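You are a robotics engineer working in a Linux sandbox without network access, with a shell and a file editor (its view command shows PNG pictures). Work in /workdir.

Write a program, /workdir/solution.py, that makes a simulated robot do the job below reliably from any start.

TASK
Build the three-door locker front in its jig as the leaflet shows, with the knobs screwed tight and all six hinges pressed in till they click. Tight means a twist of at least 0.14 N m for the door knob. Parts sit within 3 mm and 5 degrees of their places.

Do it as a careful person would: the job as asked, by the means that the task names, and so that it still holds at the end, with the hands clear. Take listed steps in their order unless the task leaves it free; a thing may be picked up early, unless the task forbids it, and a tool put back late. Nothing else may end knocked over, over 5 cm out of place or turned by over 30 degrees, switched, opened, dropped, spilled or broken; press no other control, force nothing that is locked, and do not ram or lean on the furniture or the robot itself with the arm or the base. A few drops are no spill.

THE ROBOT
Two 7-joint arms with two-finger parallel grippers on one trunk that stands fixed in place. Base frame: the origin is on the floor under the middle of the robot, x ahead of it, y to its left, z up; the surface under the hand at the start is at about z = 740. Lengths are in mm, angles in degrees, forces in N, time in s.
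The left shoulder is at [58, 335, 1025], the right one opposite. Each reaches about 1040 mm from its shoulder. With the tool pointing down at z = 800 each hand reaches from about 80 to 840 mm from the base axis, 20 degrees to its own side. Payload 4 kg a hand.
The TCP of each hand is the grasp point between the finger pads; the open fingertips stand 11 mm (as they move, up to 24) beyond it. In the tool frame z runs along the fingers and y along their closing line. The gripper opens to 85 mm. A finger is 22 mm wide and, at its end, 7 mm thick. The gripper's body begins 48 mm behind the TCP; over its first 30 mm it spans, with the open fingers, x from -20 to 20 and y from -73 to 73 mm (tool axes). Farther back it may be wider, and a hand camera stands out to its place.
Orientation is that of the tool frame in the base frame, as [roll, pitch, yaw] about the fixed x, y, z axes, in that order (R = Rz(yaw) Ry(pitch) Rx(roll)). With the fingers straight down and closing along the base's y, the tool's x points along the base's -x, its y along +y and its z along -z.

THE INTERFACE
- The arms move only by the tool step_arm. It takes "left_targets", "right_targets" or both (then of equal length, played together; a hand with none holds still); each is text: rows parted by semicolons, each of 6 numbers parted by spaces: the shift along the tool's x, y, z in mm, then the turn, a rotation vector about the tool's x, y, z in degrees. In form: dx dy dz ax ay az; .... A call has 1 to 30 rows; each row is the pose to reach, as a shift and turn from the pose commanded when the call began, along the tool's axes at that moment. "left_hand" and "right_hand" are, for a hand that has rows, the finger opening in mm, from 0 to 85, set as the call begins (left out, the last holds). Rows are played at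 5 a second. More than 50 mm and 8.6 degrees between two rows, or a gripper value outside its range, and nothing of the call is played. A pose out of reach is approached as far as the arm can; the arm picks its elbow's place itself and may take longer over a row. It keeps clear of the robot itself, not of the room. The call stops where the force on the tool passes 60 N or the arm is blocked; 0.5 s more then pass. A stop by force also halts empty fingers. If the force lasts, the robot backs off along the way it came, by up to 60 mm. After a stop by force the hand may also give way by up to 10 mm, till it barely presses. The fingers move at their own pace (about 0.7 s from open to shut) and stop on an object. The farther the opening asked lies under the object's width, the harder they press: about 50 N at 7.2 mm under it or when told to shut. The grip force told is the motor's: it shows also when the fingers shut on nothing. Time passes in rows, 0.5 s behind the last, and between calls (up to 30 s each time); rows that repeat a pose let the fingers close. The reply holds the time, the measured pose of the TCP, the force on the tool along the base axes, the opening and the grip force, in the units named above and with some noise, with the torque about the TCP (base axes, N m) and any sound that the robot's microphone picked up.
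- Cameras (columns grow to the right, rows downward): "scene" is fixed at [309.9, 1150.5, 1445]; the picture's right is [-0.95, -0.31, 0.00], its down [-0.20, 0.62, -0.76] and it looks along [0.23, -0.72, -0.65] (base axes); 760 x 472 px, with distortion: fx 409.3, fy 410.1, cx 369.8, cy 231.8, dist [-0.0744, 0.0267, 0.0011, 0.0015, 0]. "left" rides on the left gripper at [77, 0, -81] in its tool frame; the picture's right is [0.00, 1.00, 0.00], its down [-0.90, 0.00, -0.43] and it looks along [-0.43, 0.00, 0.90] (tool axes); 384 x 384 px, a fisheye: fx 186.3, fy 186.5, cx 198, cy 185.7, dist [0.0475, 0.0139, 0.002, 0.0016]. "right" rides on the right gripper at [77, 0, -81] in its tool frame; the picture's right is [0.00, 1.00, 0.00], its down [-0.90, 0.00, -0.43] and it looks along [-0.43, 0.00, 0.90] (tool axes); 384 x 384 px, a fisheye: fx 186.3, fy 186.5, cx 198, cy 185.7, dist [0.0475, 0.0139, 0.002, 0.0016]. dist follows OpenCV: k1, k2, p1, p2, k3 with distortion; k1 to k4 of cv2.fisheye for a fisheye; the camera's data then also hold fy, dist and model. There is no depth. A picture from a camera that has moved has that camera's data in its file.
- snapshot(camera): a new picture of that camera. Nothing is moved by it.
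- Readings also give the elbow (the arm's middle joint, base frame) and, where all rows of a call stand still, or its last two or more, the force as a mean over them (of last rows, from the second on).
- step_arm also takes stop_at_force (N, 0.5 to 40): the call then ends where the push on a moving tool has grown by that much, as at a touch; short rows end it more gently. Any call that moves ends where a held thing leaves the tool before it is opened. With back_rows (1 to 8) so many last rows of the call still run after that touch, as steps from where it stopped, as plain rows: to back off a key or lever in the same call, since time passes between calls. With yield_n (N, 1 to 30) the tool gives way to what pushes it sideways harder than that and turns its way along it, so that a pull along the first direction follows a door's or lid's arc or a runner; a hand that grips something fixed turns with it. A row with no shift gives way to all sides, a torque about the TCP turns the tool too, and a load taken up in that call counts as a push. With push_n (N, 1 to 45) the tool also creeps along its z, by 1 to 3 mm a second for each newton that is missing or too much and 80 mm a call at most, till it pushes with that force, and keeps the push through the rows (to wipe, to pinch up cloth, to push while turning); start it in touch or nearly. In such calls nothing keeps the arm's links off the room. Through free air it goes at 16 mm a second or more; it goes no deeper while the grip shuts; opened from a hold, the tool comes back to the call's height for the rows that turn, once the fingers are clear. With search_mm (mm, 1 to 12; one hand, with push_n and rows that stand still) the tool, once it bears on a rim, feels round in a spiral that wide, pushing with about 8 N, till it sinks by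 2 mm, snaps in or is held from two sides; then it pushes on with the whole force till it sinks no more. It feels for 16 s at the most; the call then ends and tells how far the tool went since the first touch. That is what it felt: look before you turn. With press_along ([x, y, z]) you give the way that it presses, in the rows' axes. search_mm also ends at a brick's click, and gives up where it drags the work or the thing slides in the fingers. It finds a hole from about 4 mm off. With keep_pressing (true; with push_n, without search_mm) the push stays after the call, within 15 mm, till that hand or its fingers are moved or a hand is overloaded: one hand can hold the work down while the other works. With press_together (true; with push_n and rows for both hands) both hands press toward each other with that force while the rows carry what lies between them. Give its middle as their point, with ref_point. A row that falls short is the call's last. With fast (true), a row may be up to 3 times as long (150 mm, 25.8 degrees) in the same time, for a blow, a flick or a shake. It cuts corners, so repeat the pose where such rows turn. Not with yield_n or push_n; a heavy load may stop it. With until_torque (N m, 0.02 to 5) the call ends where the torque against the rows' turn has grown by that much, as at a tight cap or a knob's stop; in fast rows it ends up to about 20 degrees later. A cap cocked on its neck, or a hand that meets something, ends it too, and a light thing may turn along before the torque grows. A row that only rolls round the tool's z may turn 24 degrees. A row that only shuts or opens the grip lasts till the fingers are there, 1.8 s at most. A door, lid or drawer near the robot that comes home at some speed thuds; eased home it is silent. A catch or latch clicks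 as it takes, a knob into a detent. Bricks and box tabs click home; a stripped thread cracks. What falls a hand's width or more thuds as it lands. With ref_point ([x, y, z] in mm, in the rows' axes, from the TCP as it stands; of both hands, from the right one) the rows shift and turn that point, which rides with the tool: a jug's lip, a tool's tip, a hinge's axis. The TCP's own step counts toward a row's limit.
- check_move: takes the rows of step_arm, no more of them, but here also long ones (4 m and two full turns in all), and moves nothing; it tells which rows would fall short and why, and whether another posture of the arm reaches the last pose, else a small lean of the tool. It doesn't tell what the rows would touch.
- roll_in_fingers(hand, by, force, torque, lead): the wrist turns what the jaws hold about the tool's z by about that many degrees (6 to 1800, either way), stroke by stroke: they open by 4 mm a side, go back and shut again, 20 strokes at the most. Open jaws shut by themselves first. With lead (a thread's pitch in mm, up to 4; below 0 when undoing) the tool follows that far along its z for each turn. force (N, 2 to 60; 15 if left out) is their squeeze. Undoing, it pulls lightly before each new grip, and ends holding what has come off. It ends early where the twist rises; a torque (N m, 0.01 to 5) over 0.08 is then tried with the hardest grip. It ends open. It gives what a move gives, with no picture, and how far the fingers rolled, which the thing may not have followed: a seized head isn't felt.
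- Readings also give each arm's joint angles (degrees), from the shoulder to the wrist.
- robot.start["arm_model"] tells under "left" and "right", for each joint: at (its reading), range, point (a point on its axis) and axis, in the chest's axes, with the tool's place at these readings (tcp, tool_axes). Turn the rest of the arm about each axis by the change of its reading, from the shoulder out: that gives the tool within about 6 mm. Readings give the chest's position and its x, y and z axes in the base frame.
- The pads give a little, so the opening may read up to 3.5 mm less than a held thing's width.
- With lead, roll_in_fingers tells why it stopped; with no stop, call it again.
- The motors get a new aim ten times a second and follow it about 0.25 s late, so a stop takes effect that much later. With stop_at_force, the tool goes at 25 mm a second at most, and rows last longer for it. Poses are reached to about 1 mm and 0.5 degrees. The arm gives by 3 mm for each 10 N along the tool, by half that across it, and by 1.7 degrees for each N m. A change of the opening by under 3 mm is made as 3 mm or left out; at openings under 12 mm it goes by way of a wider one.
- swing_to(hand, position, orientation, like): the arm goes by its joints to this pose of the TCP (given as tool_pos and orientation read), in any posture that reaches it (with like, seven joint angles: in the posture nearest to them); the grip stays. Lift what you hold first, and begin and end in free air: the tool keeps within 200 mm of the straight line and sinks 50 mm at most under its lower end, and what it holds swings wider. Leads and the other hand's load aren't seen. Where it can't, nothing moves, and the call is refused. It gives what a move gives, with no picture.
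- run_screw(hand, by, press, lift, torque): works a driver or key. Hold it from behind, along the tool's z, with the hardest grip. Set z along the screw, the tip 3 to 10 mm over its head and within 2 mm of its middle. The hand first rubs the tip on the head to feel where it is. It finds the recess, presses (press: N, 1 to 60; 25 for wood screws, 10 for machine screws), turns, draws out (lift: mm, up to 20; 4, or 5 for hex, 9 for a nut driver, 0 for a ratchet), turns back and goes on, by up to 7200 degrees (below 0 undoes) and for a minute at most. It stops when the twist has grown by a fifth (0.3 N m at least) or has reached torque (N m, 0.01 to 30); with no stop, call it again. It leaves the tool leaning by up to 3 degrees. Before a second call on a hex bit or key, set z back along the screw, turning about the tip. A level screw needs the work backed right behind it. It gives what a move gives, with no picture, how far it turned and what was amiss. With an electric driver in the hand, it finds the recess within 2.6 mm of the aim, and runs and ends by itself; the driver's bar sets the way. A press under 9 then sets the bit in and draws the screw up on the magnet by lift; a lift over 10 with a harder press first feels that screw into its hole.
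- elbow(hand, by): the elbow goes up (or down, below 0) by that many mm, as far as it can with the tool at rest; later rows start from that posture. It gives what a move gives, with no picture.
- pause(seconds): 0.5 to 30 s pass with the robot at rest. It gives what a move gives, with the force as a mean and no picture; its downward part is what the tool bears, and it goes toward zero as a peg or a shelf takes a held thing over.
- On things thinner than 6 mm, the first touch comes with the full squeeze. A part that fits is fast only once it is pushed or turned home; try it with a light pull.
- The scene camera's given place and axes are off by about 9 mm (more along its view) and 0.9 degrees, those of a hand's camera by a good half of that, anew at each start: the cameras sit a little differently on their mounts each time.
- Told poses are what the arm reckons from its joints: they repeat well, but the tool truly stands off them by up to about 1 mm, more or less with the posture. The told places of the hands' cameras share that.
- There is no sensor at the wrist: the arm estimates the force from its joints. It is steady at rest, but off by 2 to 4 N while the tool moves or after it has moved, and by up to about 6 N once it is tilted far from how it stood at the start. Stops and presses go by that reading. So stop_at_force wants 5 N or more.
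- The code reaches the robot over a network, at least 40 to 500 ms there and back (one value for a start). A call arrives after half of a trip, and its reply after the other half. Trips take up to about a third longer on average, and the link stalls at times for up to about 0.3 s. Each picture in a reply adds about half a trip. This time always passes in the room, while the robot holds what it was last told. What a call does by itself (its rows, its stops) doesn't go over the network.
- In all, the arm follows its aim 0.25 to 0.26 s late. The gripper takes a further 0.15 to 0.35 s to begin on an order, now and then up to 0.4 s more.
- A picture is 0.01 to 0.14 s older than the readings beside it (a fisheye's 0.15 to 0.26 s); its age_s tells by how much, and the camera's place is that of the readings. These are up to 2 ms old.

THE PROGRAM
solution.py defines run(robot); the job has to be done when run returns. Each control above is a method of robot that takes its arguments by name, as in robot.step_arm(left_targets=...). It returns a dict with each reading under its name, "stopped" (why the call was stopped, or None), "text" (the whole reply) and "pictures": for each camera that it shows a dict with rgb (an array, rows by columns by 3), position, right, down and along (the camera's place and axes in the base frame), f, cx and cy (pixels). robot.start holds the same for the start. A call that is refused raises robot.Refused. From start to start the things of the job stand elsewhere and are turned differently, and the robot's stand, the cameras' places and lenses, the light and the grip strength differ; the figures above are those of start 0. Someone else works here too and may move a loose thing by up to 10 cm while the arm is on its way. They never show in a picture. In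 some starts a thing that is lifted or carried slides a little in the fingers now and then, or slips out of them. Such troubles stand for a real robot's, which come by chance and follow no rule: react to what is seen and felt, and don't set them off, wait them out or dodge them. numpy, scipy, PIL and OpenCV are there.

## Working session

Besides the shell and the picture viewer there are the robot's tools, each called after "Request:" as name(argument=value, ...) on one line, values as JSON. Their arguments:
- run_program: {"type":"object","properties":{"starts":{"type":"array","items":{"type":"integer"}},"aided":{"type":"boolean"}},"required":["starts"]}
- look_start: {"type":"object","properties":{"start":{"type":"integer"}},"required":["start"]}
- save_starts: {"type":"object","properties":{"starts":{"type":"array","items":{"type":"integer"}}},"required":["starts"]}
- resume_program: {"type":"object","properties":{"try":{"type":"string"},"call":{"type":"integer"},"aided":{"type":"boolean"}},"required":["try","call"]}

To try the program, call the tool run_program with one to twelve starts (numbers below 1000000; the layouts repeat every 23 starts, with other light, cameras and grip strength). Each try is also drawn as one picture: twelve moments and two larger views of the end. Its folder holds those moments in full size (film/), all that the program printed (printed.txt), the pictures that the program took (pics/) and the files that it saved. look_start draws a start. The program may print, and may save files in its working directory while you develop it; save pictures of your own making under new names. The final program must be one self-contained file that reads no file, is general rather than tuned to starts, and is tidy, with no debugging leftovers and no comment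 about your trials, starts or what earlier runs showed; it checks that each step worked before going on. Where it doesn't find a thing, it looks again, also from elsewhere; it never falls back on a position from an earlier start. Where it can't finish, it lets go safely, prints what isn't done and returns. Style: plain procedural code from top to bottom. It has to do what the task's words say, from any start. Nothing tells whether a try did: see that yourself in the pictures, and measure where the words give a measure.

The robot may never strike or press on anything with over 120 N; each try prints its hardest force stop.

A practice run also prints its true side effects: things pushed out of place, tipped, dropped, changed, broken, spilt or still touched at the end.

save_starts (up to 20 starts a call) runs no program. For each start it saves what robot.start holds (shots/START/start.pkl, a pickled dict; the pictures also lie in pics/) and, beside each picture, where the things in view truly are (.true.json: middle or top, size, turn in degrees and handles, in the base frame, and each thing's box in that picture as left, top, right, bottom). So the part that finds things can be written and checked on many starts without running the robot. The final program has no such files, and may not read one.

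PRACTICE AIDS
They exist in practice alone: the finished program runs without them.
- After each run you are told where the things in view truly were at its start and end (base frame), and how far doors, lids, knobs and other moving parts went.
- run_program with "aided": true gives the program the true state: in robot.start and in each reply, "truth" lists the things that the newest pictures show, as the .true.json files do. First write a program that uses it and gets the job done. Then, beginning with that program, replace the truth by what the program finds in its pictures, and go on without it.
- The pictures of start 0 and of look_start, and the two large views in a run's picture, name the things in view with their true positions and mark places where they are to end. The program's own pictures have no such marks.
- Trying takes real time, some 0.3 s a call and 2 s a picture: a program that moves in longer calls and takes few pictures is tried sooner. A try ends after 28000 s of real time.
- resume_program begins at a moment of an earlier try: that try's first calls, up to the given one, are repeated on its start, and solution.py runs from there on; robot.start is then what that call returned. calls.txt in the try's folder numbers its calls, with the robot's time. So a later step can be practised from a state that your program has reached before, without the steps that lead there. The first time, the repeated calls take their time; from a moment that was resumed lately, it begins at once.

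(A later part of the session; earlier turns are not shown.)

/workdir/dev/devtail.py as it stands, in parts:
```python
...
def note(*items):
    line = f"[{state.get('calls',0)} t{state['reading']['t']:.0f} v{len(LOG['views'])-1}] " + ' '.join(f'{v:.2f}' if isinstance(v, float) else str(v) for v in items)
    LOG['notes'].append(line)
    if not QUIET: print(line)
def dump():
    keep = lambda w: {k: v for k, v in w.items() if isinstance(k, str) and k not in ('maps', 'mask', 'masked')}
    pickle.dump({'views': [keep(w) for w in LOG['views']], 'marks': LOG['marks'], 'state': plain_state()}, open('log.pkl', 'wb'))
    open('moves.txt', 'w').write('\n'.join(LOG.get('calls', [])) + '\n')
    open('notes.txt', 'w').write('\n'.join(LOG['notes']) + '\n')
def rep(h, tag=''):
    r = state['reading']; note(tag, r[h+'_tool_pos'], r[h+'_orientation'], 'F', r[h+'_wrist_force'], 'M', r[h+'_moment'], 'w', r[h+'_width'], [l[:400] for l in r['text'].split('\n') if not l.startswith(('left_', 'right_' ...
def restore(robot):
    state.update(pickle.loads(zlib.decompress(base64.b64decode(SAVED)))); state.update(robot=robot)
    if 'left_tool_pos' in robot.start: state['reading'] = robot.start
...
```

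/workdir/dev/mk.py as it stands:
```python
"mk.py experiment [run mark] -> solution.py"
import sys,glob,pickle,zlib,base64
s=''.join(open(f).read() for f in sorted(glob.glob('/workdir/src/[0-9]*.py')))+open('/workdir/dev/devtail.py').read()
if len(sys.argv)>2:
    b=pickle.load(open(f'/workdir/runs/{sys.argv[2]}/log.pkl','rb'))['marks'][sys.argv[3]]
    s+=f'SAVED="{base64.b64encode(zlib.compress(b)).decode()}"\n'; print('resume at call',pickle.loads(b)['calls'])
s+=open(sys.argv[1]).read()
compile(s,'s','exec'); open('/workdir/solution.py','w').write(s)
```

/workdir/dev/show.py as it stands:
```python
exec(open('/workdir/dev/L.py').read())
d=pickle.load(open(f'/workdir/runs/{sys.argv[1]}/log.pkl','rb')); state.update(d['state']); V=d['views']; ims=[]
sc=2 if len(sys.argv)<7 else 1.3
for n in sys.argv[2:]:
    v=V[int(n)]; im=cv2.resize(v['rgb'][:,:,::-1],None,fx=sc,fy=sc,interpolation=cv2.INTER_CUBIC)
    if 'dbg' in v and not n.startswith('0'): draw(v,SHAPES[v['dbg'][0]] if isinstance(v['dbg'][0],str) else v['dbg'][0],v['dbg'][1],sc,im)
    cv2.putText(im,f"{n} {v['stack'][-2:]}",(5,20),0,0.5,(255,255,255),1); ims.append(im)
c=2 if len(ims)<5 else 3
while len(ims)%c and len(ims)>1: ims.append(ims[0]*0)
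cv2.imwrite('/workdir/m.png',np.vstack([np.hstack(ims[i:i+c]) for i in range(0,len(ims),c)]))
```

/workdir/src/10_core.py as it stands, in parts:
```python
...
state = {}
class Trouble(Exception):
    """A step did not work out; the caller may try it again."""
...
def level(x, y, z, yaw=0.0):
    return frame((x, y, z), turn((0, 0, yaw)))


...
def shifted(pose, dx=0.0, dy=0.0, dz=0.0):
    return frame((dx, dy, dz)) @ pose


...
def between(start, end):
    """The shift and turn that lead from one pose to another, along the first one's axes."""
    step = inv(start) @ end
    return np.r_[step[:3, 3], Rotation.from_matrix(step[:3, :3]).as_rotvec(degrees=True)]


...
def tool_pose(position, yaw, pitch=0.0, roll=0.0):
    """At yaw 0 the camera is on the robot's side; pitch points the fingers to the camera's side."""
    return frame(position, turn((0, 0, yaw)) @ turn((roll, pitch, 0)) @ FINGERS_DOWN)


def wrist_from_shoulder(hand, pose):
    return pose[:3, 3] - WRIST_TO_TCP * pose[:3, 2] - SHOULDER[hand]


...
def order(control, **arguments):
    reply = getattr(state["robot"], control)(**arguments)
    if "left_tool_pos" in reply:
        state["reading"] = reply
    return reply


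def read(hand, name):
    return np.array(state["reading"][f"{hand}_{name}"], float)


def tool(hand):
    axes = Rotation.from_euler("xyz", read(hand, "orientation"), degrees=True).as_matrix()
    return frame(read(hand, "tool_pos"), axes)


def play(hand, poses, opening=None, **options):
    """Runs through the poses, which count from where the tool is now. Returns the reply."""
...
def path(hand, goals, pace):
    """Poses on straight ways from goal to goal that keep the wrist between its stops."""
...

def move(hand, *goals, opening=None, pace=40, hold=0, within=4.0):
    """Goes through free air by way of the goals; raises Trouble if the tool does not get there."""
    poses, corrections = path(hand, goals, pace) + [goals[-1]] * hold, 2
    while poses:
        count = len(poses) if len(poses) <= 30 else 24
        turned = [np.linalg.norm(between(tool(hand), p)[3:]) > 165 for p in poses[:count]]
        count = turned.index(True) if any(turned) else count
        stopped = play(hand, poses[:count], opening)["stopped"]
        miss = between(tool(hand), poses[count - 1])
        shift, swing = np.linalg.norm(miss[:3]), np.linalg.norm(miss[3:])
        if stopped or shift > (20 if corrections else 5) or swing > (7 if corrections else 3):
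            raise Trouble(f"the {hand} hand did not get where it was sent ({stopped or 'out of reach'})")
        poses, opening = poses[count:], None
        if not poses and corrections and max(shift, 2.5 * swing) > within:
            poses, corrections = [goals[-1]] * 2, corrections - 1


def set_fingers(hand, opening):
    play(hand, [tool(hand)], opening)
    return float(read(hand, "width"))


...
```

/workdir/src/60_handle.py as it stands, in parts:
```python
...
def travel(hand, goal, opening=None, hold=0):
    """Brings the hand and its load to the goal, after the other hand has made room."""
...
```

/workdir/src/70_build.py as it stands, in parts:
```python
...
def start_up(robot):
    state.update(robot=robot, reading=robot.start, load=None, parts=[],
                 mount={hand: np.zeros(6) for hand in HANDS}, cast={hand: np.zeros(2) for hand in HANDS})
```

```bash
cd /workdir; grep -E 'verify|search|down|laid' runs/015_start0/notes.txt | head -22 | cut -c1-130; sed -n '/knob right/,$p' runs/015_start0/notes.txt | sed 's/  */ /g'| cut -c1-480 | head -34; tail -4 runs/015_start0/moves.txt | sed 's/  */ /g'| cut -c1-400; echo;  tail -9 runs/015_start9/notes.txt | sed 's/  */ /g'| cut -c1-300; tail -4 runs/015_start9/moves.txt | sed 's/  */ /g'| cut -c1-300
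```

```text
[62 t110 v23] down [-0.08  0.02  3.92  0.05 -0.05 -0.01] [ 0.5 -0.4 -1.1] [0.12 0.05 0.21]
[63 t127 v23] search [-0.23  1.01 -0.09 -0.05 -0.34 -0.8 ]
[68 t133 v24] verify [-0.2  -0.06 -0.25  0.45  0.72 -0.16] 0.98
[82 t157 v28] down [-0.27 -0.36  4.92 -0.21  0.35 -0.06] [-0.2 -0.1  0.4] [0.01 0.19 0.02]
[83 t168 v28] search [-0.39 -0.52  0.13 -0.41  0.75 -0.66]
[87 t172 v29] verify [-0.45 -0.6  -0.72  0.54  0.35 -0.26] 0.98
[99 t195 v32] down [ 0.63  0.22  0.86 -0.39  0.12  0.13] [-0.7  0.2  3.7] [0.08 0.1  0.15]
[103 t199 v33] verify [-0.16  0.5  -0.04 -1.04  0.02  0.11] 0.93
[117 t224 v36] down [ 0.64 -0.48  1.    0.19  0.05 -0.08] [ 0.7 -0.1 -0.9] [0.07 0.18 0.19]
[121 t229 v37] verify [ 1.09 -0.5   0.54  0.43  0.1  -0.12] 0.93
[136 t260 v40] down [-0.36 -0.16 -0.24  0.12 -0.27  0.02] [-0.1  1.3  1.5] [ 0.03 -0.1  -0.19]
[140 t265 v41] verify [-0.16  0.49 -0.07 -0.3  -0.15 -0.09] 0.96
[151 t289 v43] laid [0.33 0.36 0.79 0.48 0.12 0.06]
[165 t316 v46] down [ 0.39  0.26  0.12 -0.31  0.22 -0.16] [ 0.1 -0.6  1.5] [0.17 0.22 0.31]
[169 t320 v47] verify [-0.17 -0.32 -0.21 -0.51 -0.35 -0.17] 0.93
[182 t347 v50] down [ 0.76 -0.74  0.62  0.05  0.07 -0.35] [-0.6  0.   3.1] [-0.01  0.21 -0.05]
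[186 t351 v51] verify [ 1.14 -0.47 -0.4   0.09  0.05 -0.49] 0.98
[200 t380 v54] down [ 0.5   0.22  0.45  0.01 -0.18  0.25] [ 0.  -0.3  2. ] [0.05 0.17 0.17]
[204 t385 v55] verify [-0.55 -0.05  0.51  0.3  -0.59 -0.17] 0.80
[216 t408 v58] down [ 0.4  -0.26 -1.41  0.08 -0.16  0.04] [-1.1 -1.   2.2] [ 0.12 -0.13  0.12]
[220 t412 v59] verify [-0.46 -0.44 -0.29  0.31 -0.5  -0.4 ] 0.68
[233 t442 v62] down [-0.09  0.25 10.    0.   -0.    0.22] [-0.5  0.9  0.2] [-0.14  0.02  0.14]
[220 t412 v59] knob right 11.47 0 None
[223 t422 v60] stud [ 0.9 -0.93 0. 0. 0. -0.36] 0.97
[225 t427 v61] inspect knob [-0.05 -0.88 0. 0. 0. 0. ] 0.77
[228 t433 v61] take knob [-0.21 0.25 0.33 -0. -0.1 -0.2 ] 29.40
[231 t439 v62] load knob [ 4.37 7.21 1.59 -0. 0. 0. ] 0.29
[232 t440 v62] over [-0.29 0.25 15.2 0. -0. 0.22]
[233 t442 v62] down [-0.09 0.25 10. 0. -0. 0.22] [-0.5 0.9 0.2] [-0.14 0.02 0.14]
[234 t445 v62] [505.5, 64.6, 804.7] [179.9, 0.3, -29.3] F [-0.6, 0.5, 1.0] M [-0.06, 0.08, 0.18] w 29.40 ['the right tool went since the first touch: [-1.0, -0.1, -5.1]', 'stopped in row 3 (right hand): it sank and bears again, or is held from two sides; the commanded pose is now the measured one']
[234 t445 v62] search [-0.19 -0.8 5. -0.22 0.01 0.22]
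[235 t507 v62] [504.3, 65.7, 804.4] [-179.4, -0.3, -149.5] F [-0.7, 1.2, 0.5] M [-0.17, -0.01, 0.14] w 41.90 ['fingers rolled: 840.0', 'strokes: 6']
[235 t507 v62] rolled [ -1.14 -2.32 4.7 0.73 -0.48 -119.98]
[236 t569 v62] [504.6, 64.6, 804.3] [-179.8, -0.5, -139.6] F [0.4, 0.9, -0.4] M [-0.04, 0.32, 0.04] w 42.20 ['fingers rolled: 710.0', 'strokes: 5']
[236 t569 v62] rolled [ -0.04 -2.07 4.6 0.3 -0.68 -110.08]
[237 t634 v62] [503.8, 64.1, 804.0] [179.0, 0.4, 32.6] F [0.5, 0.2, 0.0] M [-0.01, 0.12, 0.03] w 43.20 ['fingers rolled: 604.0', 'strokes: 6', 'stopped: the twist at the wrist rose to the torque asked for']
[237 t634 v62] rolled [ 0.3 -2.39 4.3 -0.29 -1.06 62.12]
[241 t638 v63] verify [ 0.35 -2.27 0.94 0. 0. 0. ] 0.99
[241 t638 v63] knob right 40.91 30 True
[243 t641 v64] inspect knob [ 0.93 -0.79 0. 0. 0. 0. ] 0.99
[246 t647 v64] take knob [-0.19 -0.28 -0.47 0.15 0. -0.26] 29.40
[249 t653 v65] load knob [ 0.14 -0.92 0.61 0. -0. -0. ] 0.97
[251 t657 v65] laid [-0.6 0.24 0.57 0.17 0.3 0.1 ]
[253 t659 v65] knob left 11.06 0 None
[256 t669 v66] stud [ 1. -0.58 0. 0. 0. 0.02] 0.92
[258 t673 v67] inspect knob [-0.7 -1.44 0. 0. 0. -0. ] 0.80
[261 t679 v67] take knob [ 0.14 -0.24 -0.27 -0.2 -0. 0.4 ] 29.40
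[264 t684 v68] load knob [-0. 0. -0. -0. 0. 0.] 0.00
[265 t686 v68] over [ 0.18 0.05 14.4 -0.04 0.14 -0.08]
[266 t687 v68] down [ 0.14 -0.13 9.7 0.04 -0.14 -0.18] [ 0.3 -0.9 -0.3] [0.14 0.15 0.08]
[267 t705 v68] [502.0, 457.9, 804.8] [-180.0, -0.4, -31.7] F [1.3, -3.8, 8.5] M [0.32, 0.03, 0.09] w 29.40 ['the left tool went since the first touch: [-2.4, 1.5, -0.7]']
[267 t705 v68] search [-1.59 -2.63 4.5 0.45 -0.04 -1.58]
[268 t768 v68] [502.8, 457.7, 802.9] [179.6, 0.2, 169.2] F [-0.6, -2.1, -1.0] M [0.39, -0.03, 0.16] w 43.20 ['fingers rolled: 880.0', 'strokes: 6']
[268 t768 v68] rolled [ -1.42 -1.59 2.6 -0.17 0.37 -160.68]
[269 t830 v68] [503.0, 457.9, 801.5] [-179.8, 0.1, 169.2] F [0.0, 0.3, -0.9] M [-0.02, -0.09, 0.03] w 42.90 ['fingers rolled: 720.0', 'strokes: 5']
[269 t830 v68] rolled [ -1.49 -1.44 1.2 0.58 -0.07 -160.68]
324 t1166 travel/move step r [625.9 17.4 819. ] [-182. -0. -0.] r677 J[ 33. 61. 5. 48. -5. 72. -31.] E[ 371. -134. 1230.] F[0.8 0.7 0.6] w0.0 
325 t1168 do/simple_fit step r [627.1 18. 802.7] [-182. -0. -0.] r676 J[ 33. 62. 5. 49. -5. 70. -31.] E[ 374. -132. 1222.] F[-0.7 -0.4 5.9] w0.0 
326 t1171 run/do step r [626.4 17.9 801.4] [-182. 0. -0.] r673 J[ 33. 62. 5. 49. -5. 69. -31.] E[ 374. -132. 1223.] F[-15.4 -10.2 44.5] w0.0 ['heard: snap']
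327 t1173 simple_fit/move step r [626.5 18. 810.9] [-182. 0. -0.] r676 J[ 33. 61. 5. 49. -5. 70. -31.] E[ 372. -133. 1227.] F[0. 1.8 0.1] w0.0 

[80 t178 v28] down [ 0.25 0.19 1.02 0.55 -0.15 -0.06] [-0.4 -0.8 2.4] [ 0.17 0.04 -0.04]
[84 t184 v29] verify [-0.2 0. -1.5 0.45 0.97 0.02] 0.96
[84 t184 v29] stile left 12.20 0.00 None
[86 t190 v30] mark [-93.65 -1.12] 0.95
[86 t190 v30] mark [93. -0.1] 0.62
[88 t194 v31] inspect stile [ 0.44 -0.19 0. 0. 0. -0.05] 0.97
[91 t201 v31] take stile [-0.7 0.02 0.16 0.1 0.1 -0.04] 36.00
[92 t203 v31] FAILED MOVE [667.3, 408.5, 801.5] [-179.8, -0.1, -73.9] F [-0.4, -0.6, -1.1] M [-0.03, -0.09, 0.01] w 25.20 ['stopped in row 4 (left hand): the held thing left the tool; the commanded pose is now the measured one']
[92 t203 v31] [-15.4 55.6 -17. 66.2 16.1 60.2 71.4] goal [667.6 409.2 801.7] [106.1 0.1 -0.1] 1
89 t196 take/move step l [668.3 408.3 790.5] [106. 0. 0.] r620 J[-15. 57. -17. 66. 16. 60. 71.] E[ 397. 428. 1257.] F[ 0.3 0.7 -0.3] w47.6 
90 t199 do/take step l [667.5 409.3 766.4] [106. -0. -0.] r616 J[-15. 58. -16. 67. 17. 57. 71.] E[ 404. 429. 1247.] F[-0.5 -0.2 1.1] w47.6 
91 t201 do/take step l [667.6 409.2 766.7] [106. 0. -0.] r616 J[-15. 58. -16. 67. 17. 57. 71.] E[ 404. 429. 1247.] F[-0.5 0. 0.9] w36.0 
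92 t203 take/move step l [667.3 408.5 801.5] [106. 0. -0.] r619 J[-15. 56. -17. 66. 16. 60. 71.] E[ 392. 427. 1264.] F[-0.4 -0.6 -1.1] w25.2 ['stopped in row 4 (left hand): the held thing left the tool; the commanded pose is now the measured one']
```

```bash
cd /workdir; sed -n '/^.269/,$p' runs/015_start0/notes.txt | sed 's/  */ /g'| cut -c1-330 | grep -v -E "take|inspect|over" ; python3 dev/show.py 015_start0 62 68 75 78 79 80
```

```text
[269 t830 v68] [503.0, 457.9, 801.5] [-179.8, 0.1, 169.2] F [0.0, 0.3, -0.9] M [-0.02, -0.09, 0.03] w 42.90 ['fingers rolled: 720.0', 'strokes: 5']
[269 t830 v68] rolled [ -1.49 -1.44 1.2 0.58 -0.07 -160.68]
[270 t892 v68] [502.5, 458.4, 800.0] [-179.5, -0.7, -27.6] F [-0.8, -0.7, 0.9] M [0.08, -0.1, 0.17] w 43.20 ['fingers rolled: 553.0', 'strokes: 6', 'stopped: the twist at the wrist rose to the torque asked for']
[270 t892 v68] rolled [-2.16 -2.01 -0.3 0.95 0.27 2.52]
[274 t897 v69] verify [-1.9 -1.38 1.6 0. 0. 0. ] 0.99
[274 t897 v69] knob left 40.00 30 True
[282 t913 v71] load knob [ 0.14 -0.3 0.28 0. -0. 0. ] 0.97
[284 t916 v71] laid [-0.28 0.69 0.06 0.48 0.02 0.05]
[286 t919 v71] knob left 10.07 0 None
[288 t922 v72] stud [ 0.15 -0.06 0. 0. 0. -0.17] 0.90
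[296 t935 v74] load knob [-0.88 -1.02 0.81 0. -0. 0. ] 0.50
[298 t939 v74] down [-0.53 -0.82 5.9 0.02 -0.22 0.37] [ 0. -1.3 1.3] [0.26 0.03 0.16]
[299 t1001 v74] [505.0, 263.1, 802.0] [-179.8, -0.9, 140.4] F [-0.3, -0.5, -1.0] M [0.16, -0.01, 0.15] w 43.50 ['fingers rolled: 880.0', 'strokes: 6']
[299 t1001 v74] rolled [ -2.05 0.95 2.2 -0.78 -0.84 -160.13]
[300 t1061 v74] [502.6, 263.1, 800.9] [179.3, -0.9, 140.3] F [1.1, 0.1, 0.7] M [0.13, 0.13, 0.18] w 43.50 ['fingers rolled: 720.0', 'strokes: 5']
[300 t1061 v74] rolled [ -2.21 -1.32 1.1 -1.6 0.14 -160.23]
[301 t1126 v74] [502.9, 263.0, 802.5] [-179.3, 0.7, -57.3] F [0.2, -1.1, -0.8] M [0.21, -0.04, 0.15] w 42.90 ['fingers rolled: 553.0', 'strokes: 6', 'stopped: the twist at the wrist rose to the torque asked for']
[301 t1126 v74] rolled [-2.59 -2.51 2.71 0.1 1. 2.16]
[305 t1130 v75] verify [-0.78 -1.48 1.33 0. 0. 0. ] 0.99
[305 t1130 v75] hinge right 11.00 0 None
[308 t1141 v76] mark [-10.97 0.5 ] 0.93
[308 t1141 v76] mark [11.59 -0.33] 0.98
[316 t1155 v78] load hinge [ 0.13 0.21 -0. -0.19 -1.5 -0.41] 0.86
[319 t1160 v78] down [-0.71 -0.49 2.01 0.11 -0.1 0.01] [-0.6 0.8 1.4] [-0.36 0.06 -0.05]
[325 t1168 v79] touch 1.40
[326 t1171 v79] [626.4, 17.9, 801.4] [-179.7, -0.2, -1.7] F [-15.4, -10.2, 44.5] M [-0.28, 0.54, -0.01] w 0.00 ['heard: snap']
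[326 t1171 v79] pressed 0.10
[327 t1173 v79] FAILED MOVE [626.5, 18.0, 810.9] [-179.9, 0.0, -1.7] F [0.0, 1.8, 0.1] M [-0.23, 0.02, 0.04] w 0.00 []
[327 t1173 v79] [ 33.1 61.2 4.8 48.7 -4.6 70.2 -31. ] goal [626.4 17.9 841.4] [-181.7 0.2 -0.3] 1Traceback (most recent call last):
  File "/workdir/dev/show.py", line 5, in <module>
    v=V[int(n)]; im=cv2.resize(v['rgb'][:,:,::-1],None,fx=sc,fy=sc,interpolation=cv2.INTER_CUBIC)
      ~^^^^^^^^
IndexError: list index out of range
```

View /workdir/m.png

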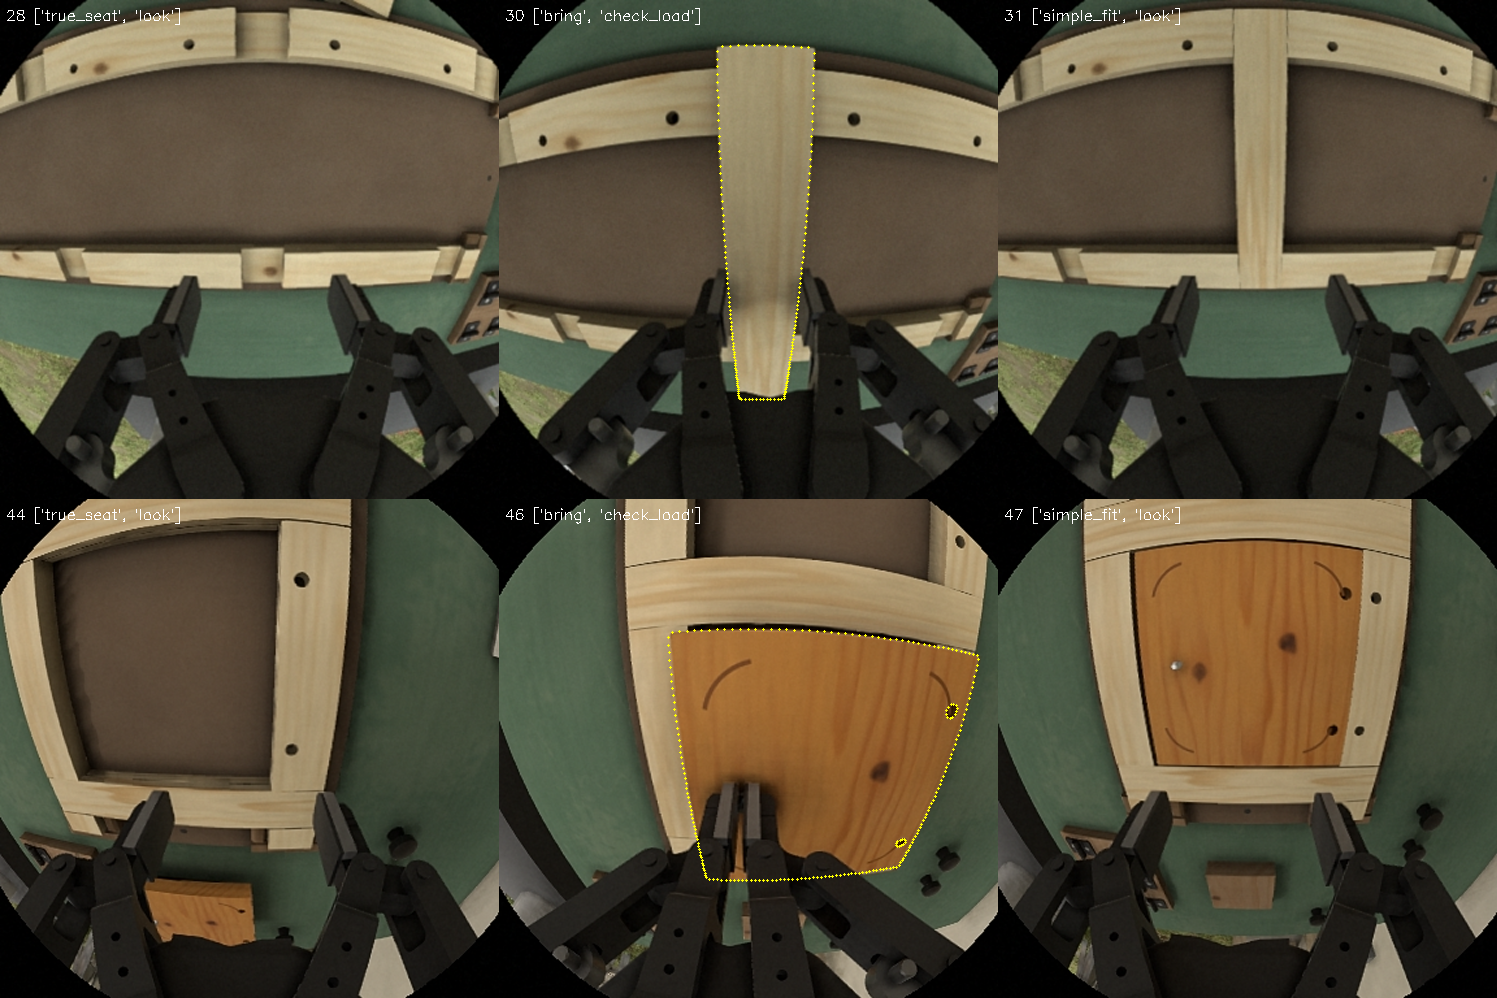

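```bash
cd /workdir; python3 - <<'EOF'
p='/workdir/src/10_core.py'; s=open(p).read()
old=s[s.index('def move(hand'):s.index('def set_fingers')]
s=s.replace(old,'''def move(hand, *goals, opening=None, pace=40, hold=0, within=4.0):
    """Goes through free air by way of the goals; raises Trouble if the tool does not get there."""
    poses, corrections = path(hand, goals, pace) + [goals[-1]] * hold, 2
    while poses:
        count = len(poses) if len(poses) <= 30 else 24
        turned = [np.linalg.norm(between(tool(hand), p)[3:]) > 165 for p in poses[:count]]
        count = turned.index(True) if any(turned) else count
        stopped = play(hand, poses[:count], opening)["stopped"]
        aim, poses, opening = poses[count - 1], poses[count:], None
        miss = between(tool(hand), aim)
        miss = max(np.linalg.norm(miss[:3]), 2.5 * np.linalg.norm(miss[3:]))
        if stopped or miss > (45 if corrections else 6):
            raise Trouble(f"the {hand} hand did not get where it was sent ({stopped or 'out of reach'})")
        if corrections and miss > (6 if poses else within):
            poses, corrections = path(hand, [aim], pace) + [aim] + poses, corrections - 1


''')
s=s.replace('''    reply = getattr(state["robot"], control)(**arguments)
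    if "left_tool_pos" in reply:
        state["reading"] = reply
    return reply
''','''    try:
        reply = getattr(state["robot"], control)(**arguments)
    except state["robot"].Refused as refusal:
        raise Trouble(f"{control} was refused: {refusal}")
    if "left_tool_pos" in reply:
        state["reading"] = reply
    state["heard"] += "".join(line for line in reply["text"].splitlines() if line.startswith("heard"))
    return reply
''')
open(p,'w').write(s)
p='/workdir/src/70_build.py'; s=open(p).read()
s=s.replace("load=None, parts=[],",'load=None, parts=[], heard="",')
open(p,'w').write(s)
EOF
cat dev/common.py > dev/e7.py; cat >> dev/e7.py <<'EOF'
def run(robot):
    restore(robot); state['heard'] = ''
    try:
        hand = 'left'
        knobs = [p for p in state['parts'] if p['kind'] == 'knob']
        k = knobs[int(np.argmin([abs(p['pose'][1,3] - 260) for p in knobs]))]['pose']
        at = tool_pose((503.3, 260.5, 800), 180)
        travel(hand, shifted(at, dz=40), opening=46); move(hand, at, within=1); set_fingers(hand, 0)
        order('pause', seconds=1); note(read(hand, 'moment'))
        t0 = tool(hand)
        for k in range(14):
            play(hand, [tool(hand) @ level(0, 0, 0, 1.0)] * 4); note('cw', between(t0, tool(hand))[5], state['reading']['left_moment'], state['heard'])
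        set_fingers(hand, 46)
        for tq in (0.3, 0.45, 0.7):
            order('roll_in_fingers', hand=hand, by=100, torque=tq, lead=1); rep(hand, tq)
        move(hand, shifted(tool(hand), dz=60))
        for r, pitch in ((716, 0), (724, 0), (729, 0), (733, 0), (727, 30)):
            g = tool_pose((0, 335, 850), 180, pitch); w = wrist_from_shoulder(hand, g); g[0, 3] += np.sqrt(r * r - w[2] ** 2) - w[0]
            if pitch: g = level(58, 335, 0, 30) @ level(-58, -335, 0) @ g
            play(hand, path(hand, [g], 30) + [g]); note(r, between(g, tool(hand)), read(hand, 'joint angles'))
    except Trouble as e: print(e)
    finally: dump()
EOF
python3 dev/mk.py dev/e7.py 015_start0 knob0
```

```text
resume at call 305
```

Request:
resume_program(try="015_start0", call=305)

```text
start 0: the program ran to its end; ended at 1205 s after 28 calls; force stops 0; side effects: none; picture: runs/016_start0/film.png
truly, at the start (base frame, mm): plain rail middle [321.0, 298.0, 749.0], turned -90.0 degrees; drilled rail middle [397.0, 233.0, 749.0], turned -90.0 degrees; stile middle [732.0, 708.0, 749.0], turned -174.0 degrees; stile middle [711.0, 468.0, 749.0], turned 10.0 degrees; stile middle [720.0, 168.0, 749.0], turned -18.0 degrees; stile middle [886.0, -20.0, 749.0], turned 89.0 degrees; locker door middle [380.0, 738.0, 777.0], turned -88.0 degrees; locker door middle [570.0, 738.0, 777.0], turned -93.0 degrees; locker door middle [540.0, -218.0, 777.0], turned -88.0 degrees; door knob middle [766.0, -160.0, 753.0], turned -52.0 degrees; door knob middle [762.0, -97.0, 753.0], turned -121.0 degrees; door knob middle [662.0, -323.0, 753.0], turned -86.0 degrees; knock-in hinge middle [325.0, -156.0, 755.0], turned -90.0 degrees; knock-in hinge middle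 [325.0, -218.0, 755.0], turned -90.0 degrees; knock-in hinge middle [325.0, -280.0, 755.0], turned -90.0 degrees; knock-in hinge middle [399.0, -156.0, 755.0], turned -90.0 degrees
truly, at the end (base frame, mm): plain rail middle [456.0, 260.0, 758.0], turned -90.0 degrees; drilled rail middle [643.0, 261.0, 758.0], turned -90.0 degrees; stile middle [549.0, 555.0, 758.0], turned 90.0 degrees; stile middle [549.0, 359.0, 758.0], turned 90.0 degrees; stile middle [549.0, -34.0, 758.0], turned -90.0 degrees; stile middle [549.0, 162.0, 758.0], turned 90.0 degrees; locker door middle [550.0, 260.0, 763.0], turned -91.0 degrees; locker door middle [550.0, 457.0, 763.0], turned -90.0 degrees; locker door middle [550.0, 64.0, 763.0], turned -89.0 degrees; door knob middle [504.0, 457.0, 780.0], turned -50.0 degrees; door knob middle [504.0, 261.0, 780.0], turned -121.0 degrees; door knob middle [504.0, 63.0, 780.0], turned -83.0 degrees; knock-in hinge middle [325.0, -156.0, 755.0], turned -90.0 degrees; knock-in hinge middle [325.0, -218.0, 755.0], turned -90.0 degrees; knock-in hinge middle [325.0, -280.0, 755.0], turned -90.0 degrees; knock-in hinge middle [399.0, -156.0, 755.0], turned -90.0 degrees
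[309 t1137 v-1] [ 0.14 -0.05  0.05]
[310 t1139 v-1] cw 0.80 [0.09, 0.03, 0.1] 
[311 t1140 v-1] cw 1.60 [-0.01, 0.09, 0.21] 
[312 t1141 v-1] cw 2.60 [0.21, -0.03, 0.32] 
[313 t1143 v-1] cw 3.30 [0.11, 0.02, 0.43] 
[314 t1144 v-1] cw 3.80 [-0.1, -0.16, 0.63] 
[315 t1146 v-1] cw 4.60 [0.0, -0.33, 0.59] 
[316 t1147 v-1] cw 5.70 [0.16, -0.09, 0.65] 
[317 t1148 v-1] cw 6.70 [0.35, 0.06, 0.63] 
[318 t1150 v-1] cw 7.80 [0.31, -0.02, 0.61] 
[319 t1151 v-1] cw 8.80 [0.21, 0.0, 0.66] 
[320 t1153 v-1] cw 9.80 [0.13, 0.1, 0.57] 
[321 t1154 v-1] cw 10.80 [0.09, 0.21, 0.56] 
[322 t1155 v-1] cw 11.80 [0.23, 0.09, 0.53] 
[323 t1157 v-1] cw 12.90 [0.27, 0.0, 0.5] 
[325 t1171 v-1] 0.30 [503.0, 261.7, 800.2] [-179.6, 0.3, -18.1] F [-0.5, -1.4, -0.2] M [0.23, 0.08, 0.15] w 42.90 ['fingers rolled: 2.0', 'strokes: 2', 'stopped: the twist at the wrist rose to the torque asked for']
[326 t1183 v-1] 0.45 [503.1, 261.8, 800.4] [-179.6, 0.3, -26.0] F [-0.6, -1.0, 0.1] M [0.16, -0.11, 0.22] w 43.20 ['fingers rolled: 2.0', 'strokes: 2', 'stopped: the twist at the wrist rose to the torque asked for']
[327 t1192 v-1] 0.70 [504.1, 260.3, 800.0] [179.6, 0.3, -126.0] F [0.4, -0.6, 0.2] M [0.1, 0.08, 0.09] w 42.90 ['fingers rolled: 100.0', 'strokes: 2']
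[329 t1198 v-1] 716 [ 0.34  1.   -0.6   0.1  -0.1   0.4 ] [-1.7 67.7 -6.3 27.2  6.  85.4 -0.8]
[330 t1199 v-1] 724 [-0.1  0.   0.7  0.1 -0.1  0. ] [-1.4 70.3 -6.1 21.5  5.9 88.4 -0.8]
[331 t1200 v-1] 729 [-0.79 -0.4  -0.8  -0.4   0.1  -0.1 ] [-1.6 71.6 -6.3 18.3  5.6 90.1 -0.5]
[332 t1201 v-1] 733 [ 0.64  0.2   0.1   0.1  -0.   -0.  ] [-0.9 74.7 -5.8 11.2  5.7 94.1 -0.2]
[333 t1205 v-1] 727 [-0.44 -1.03 -1.53  0.1   0.   -0.  ] [-30.8  75.3  -2.   17.2   1.9  57.6   0.3]
```

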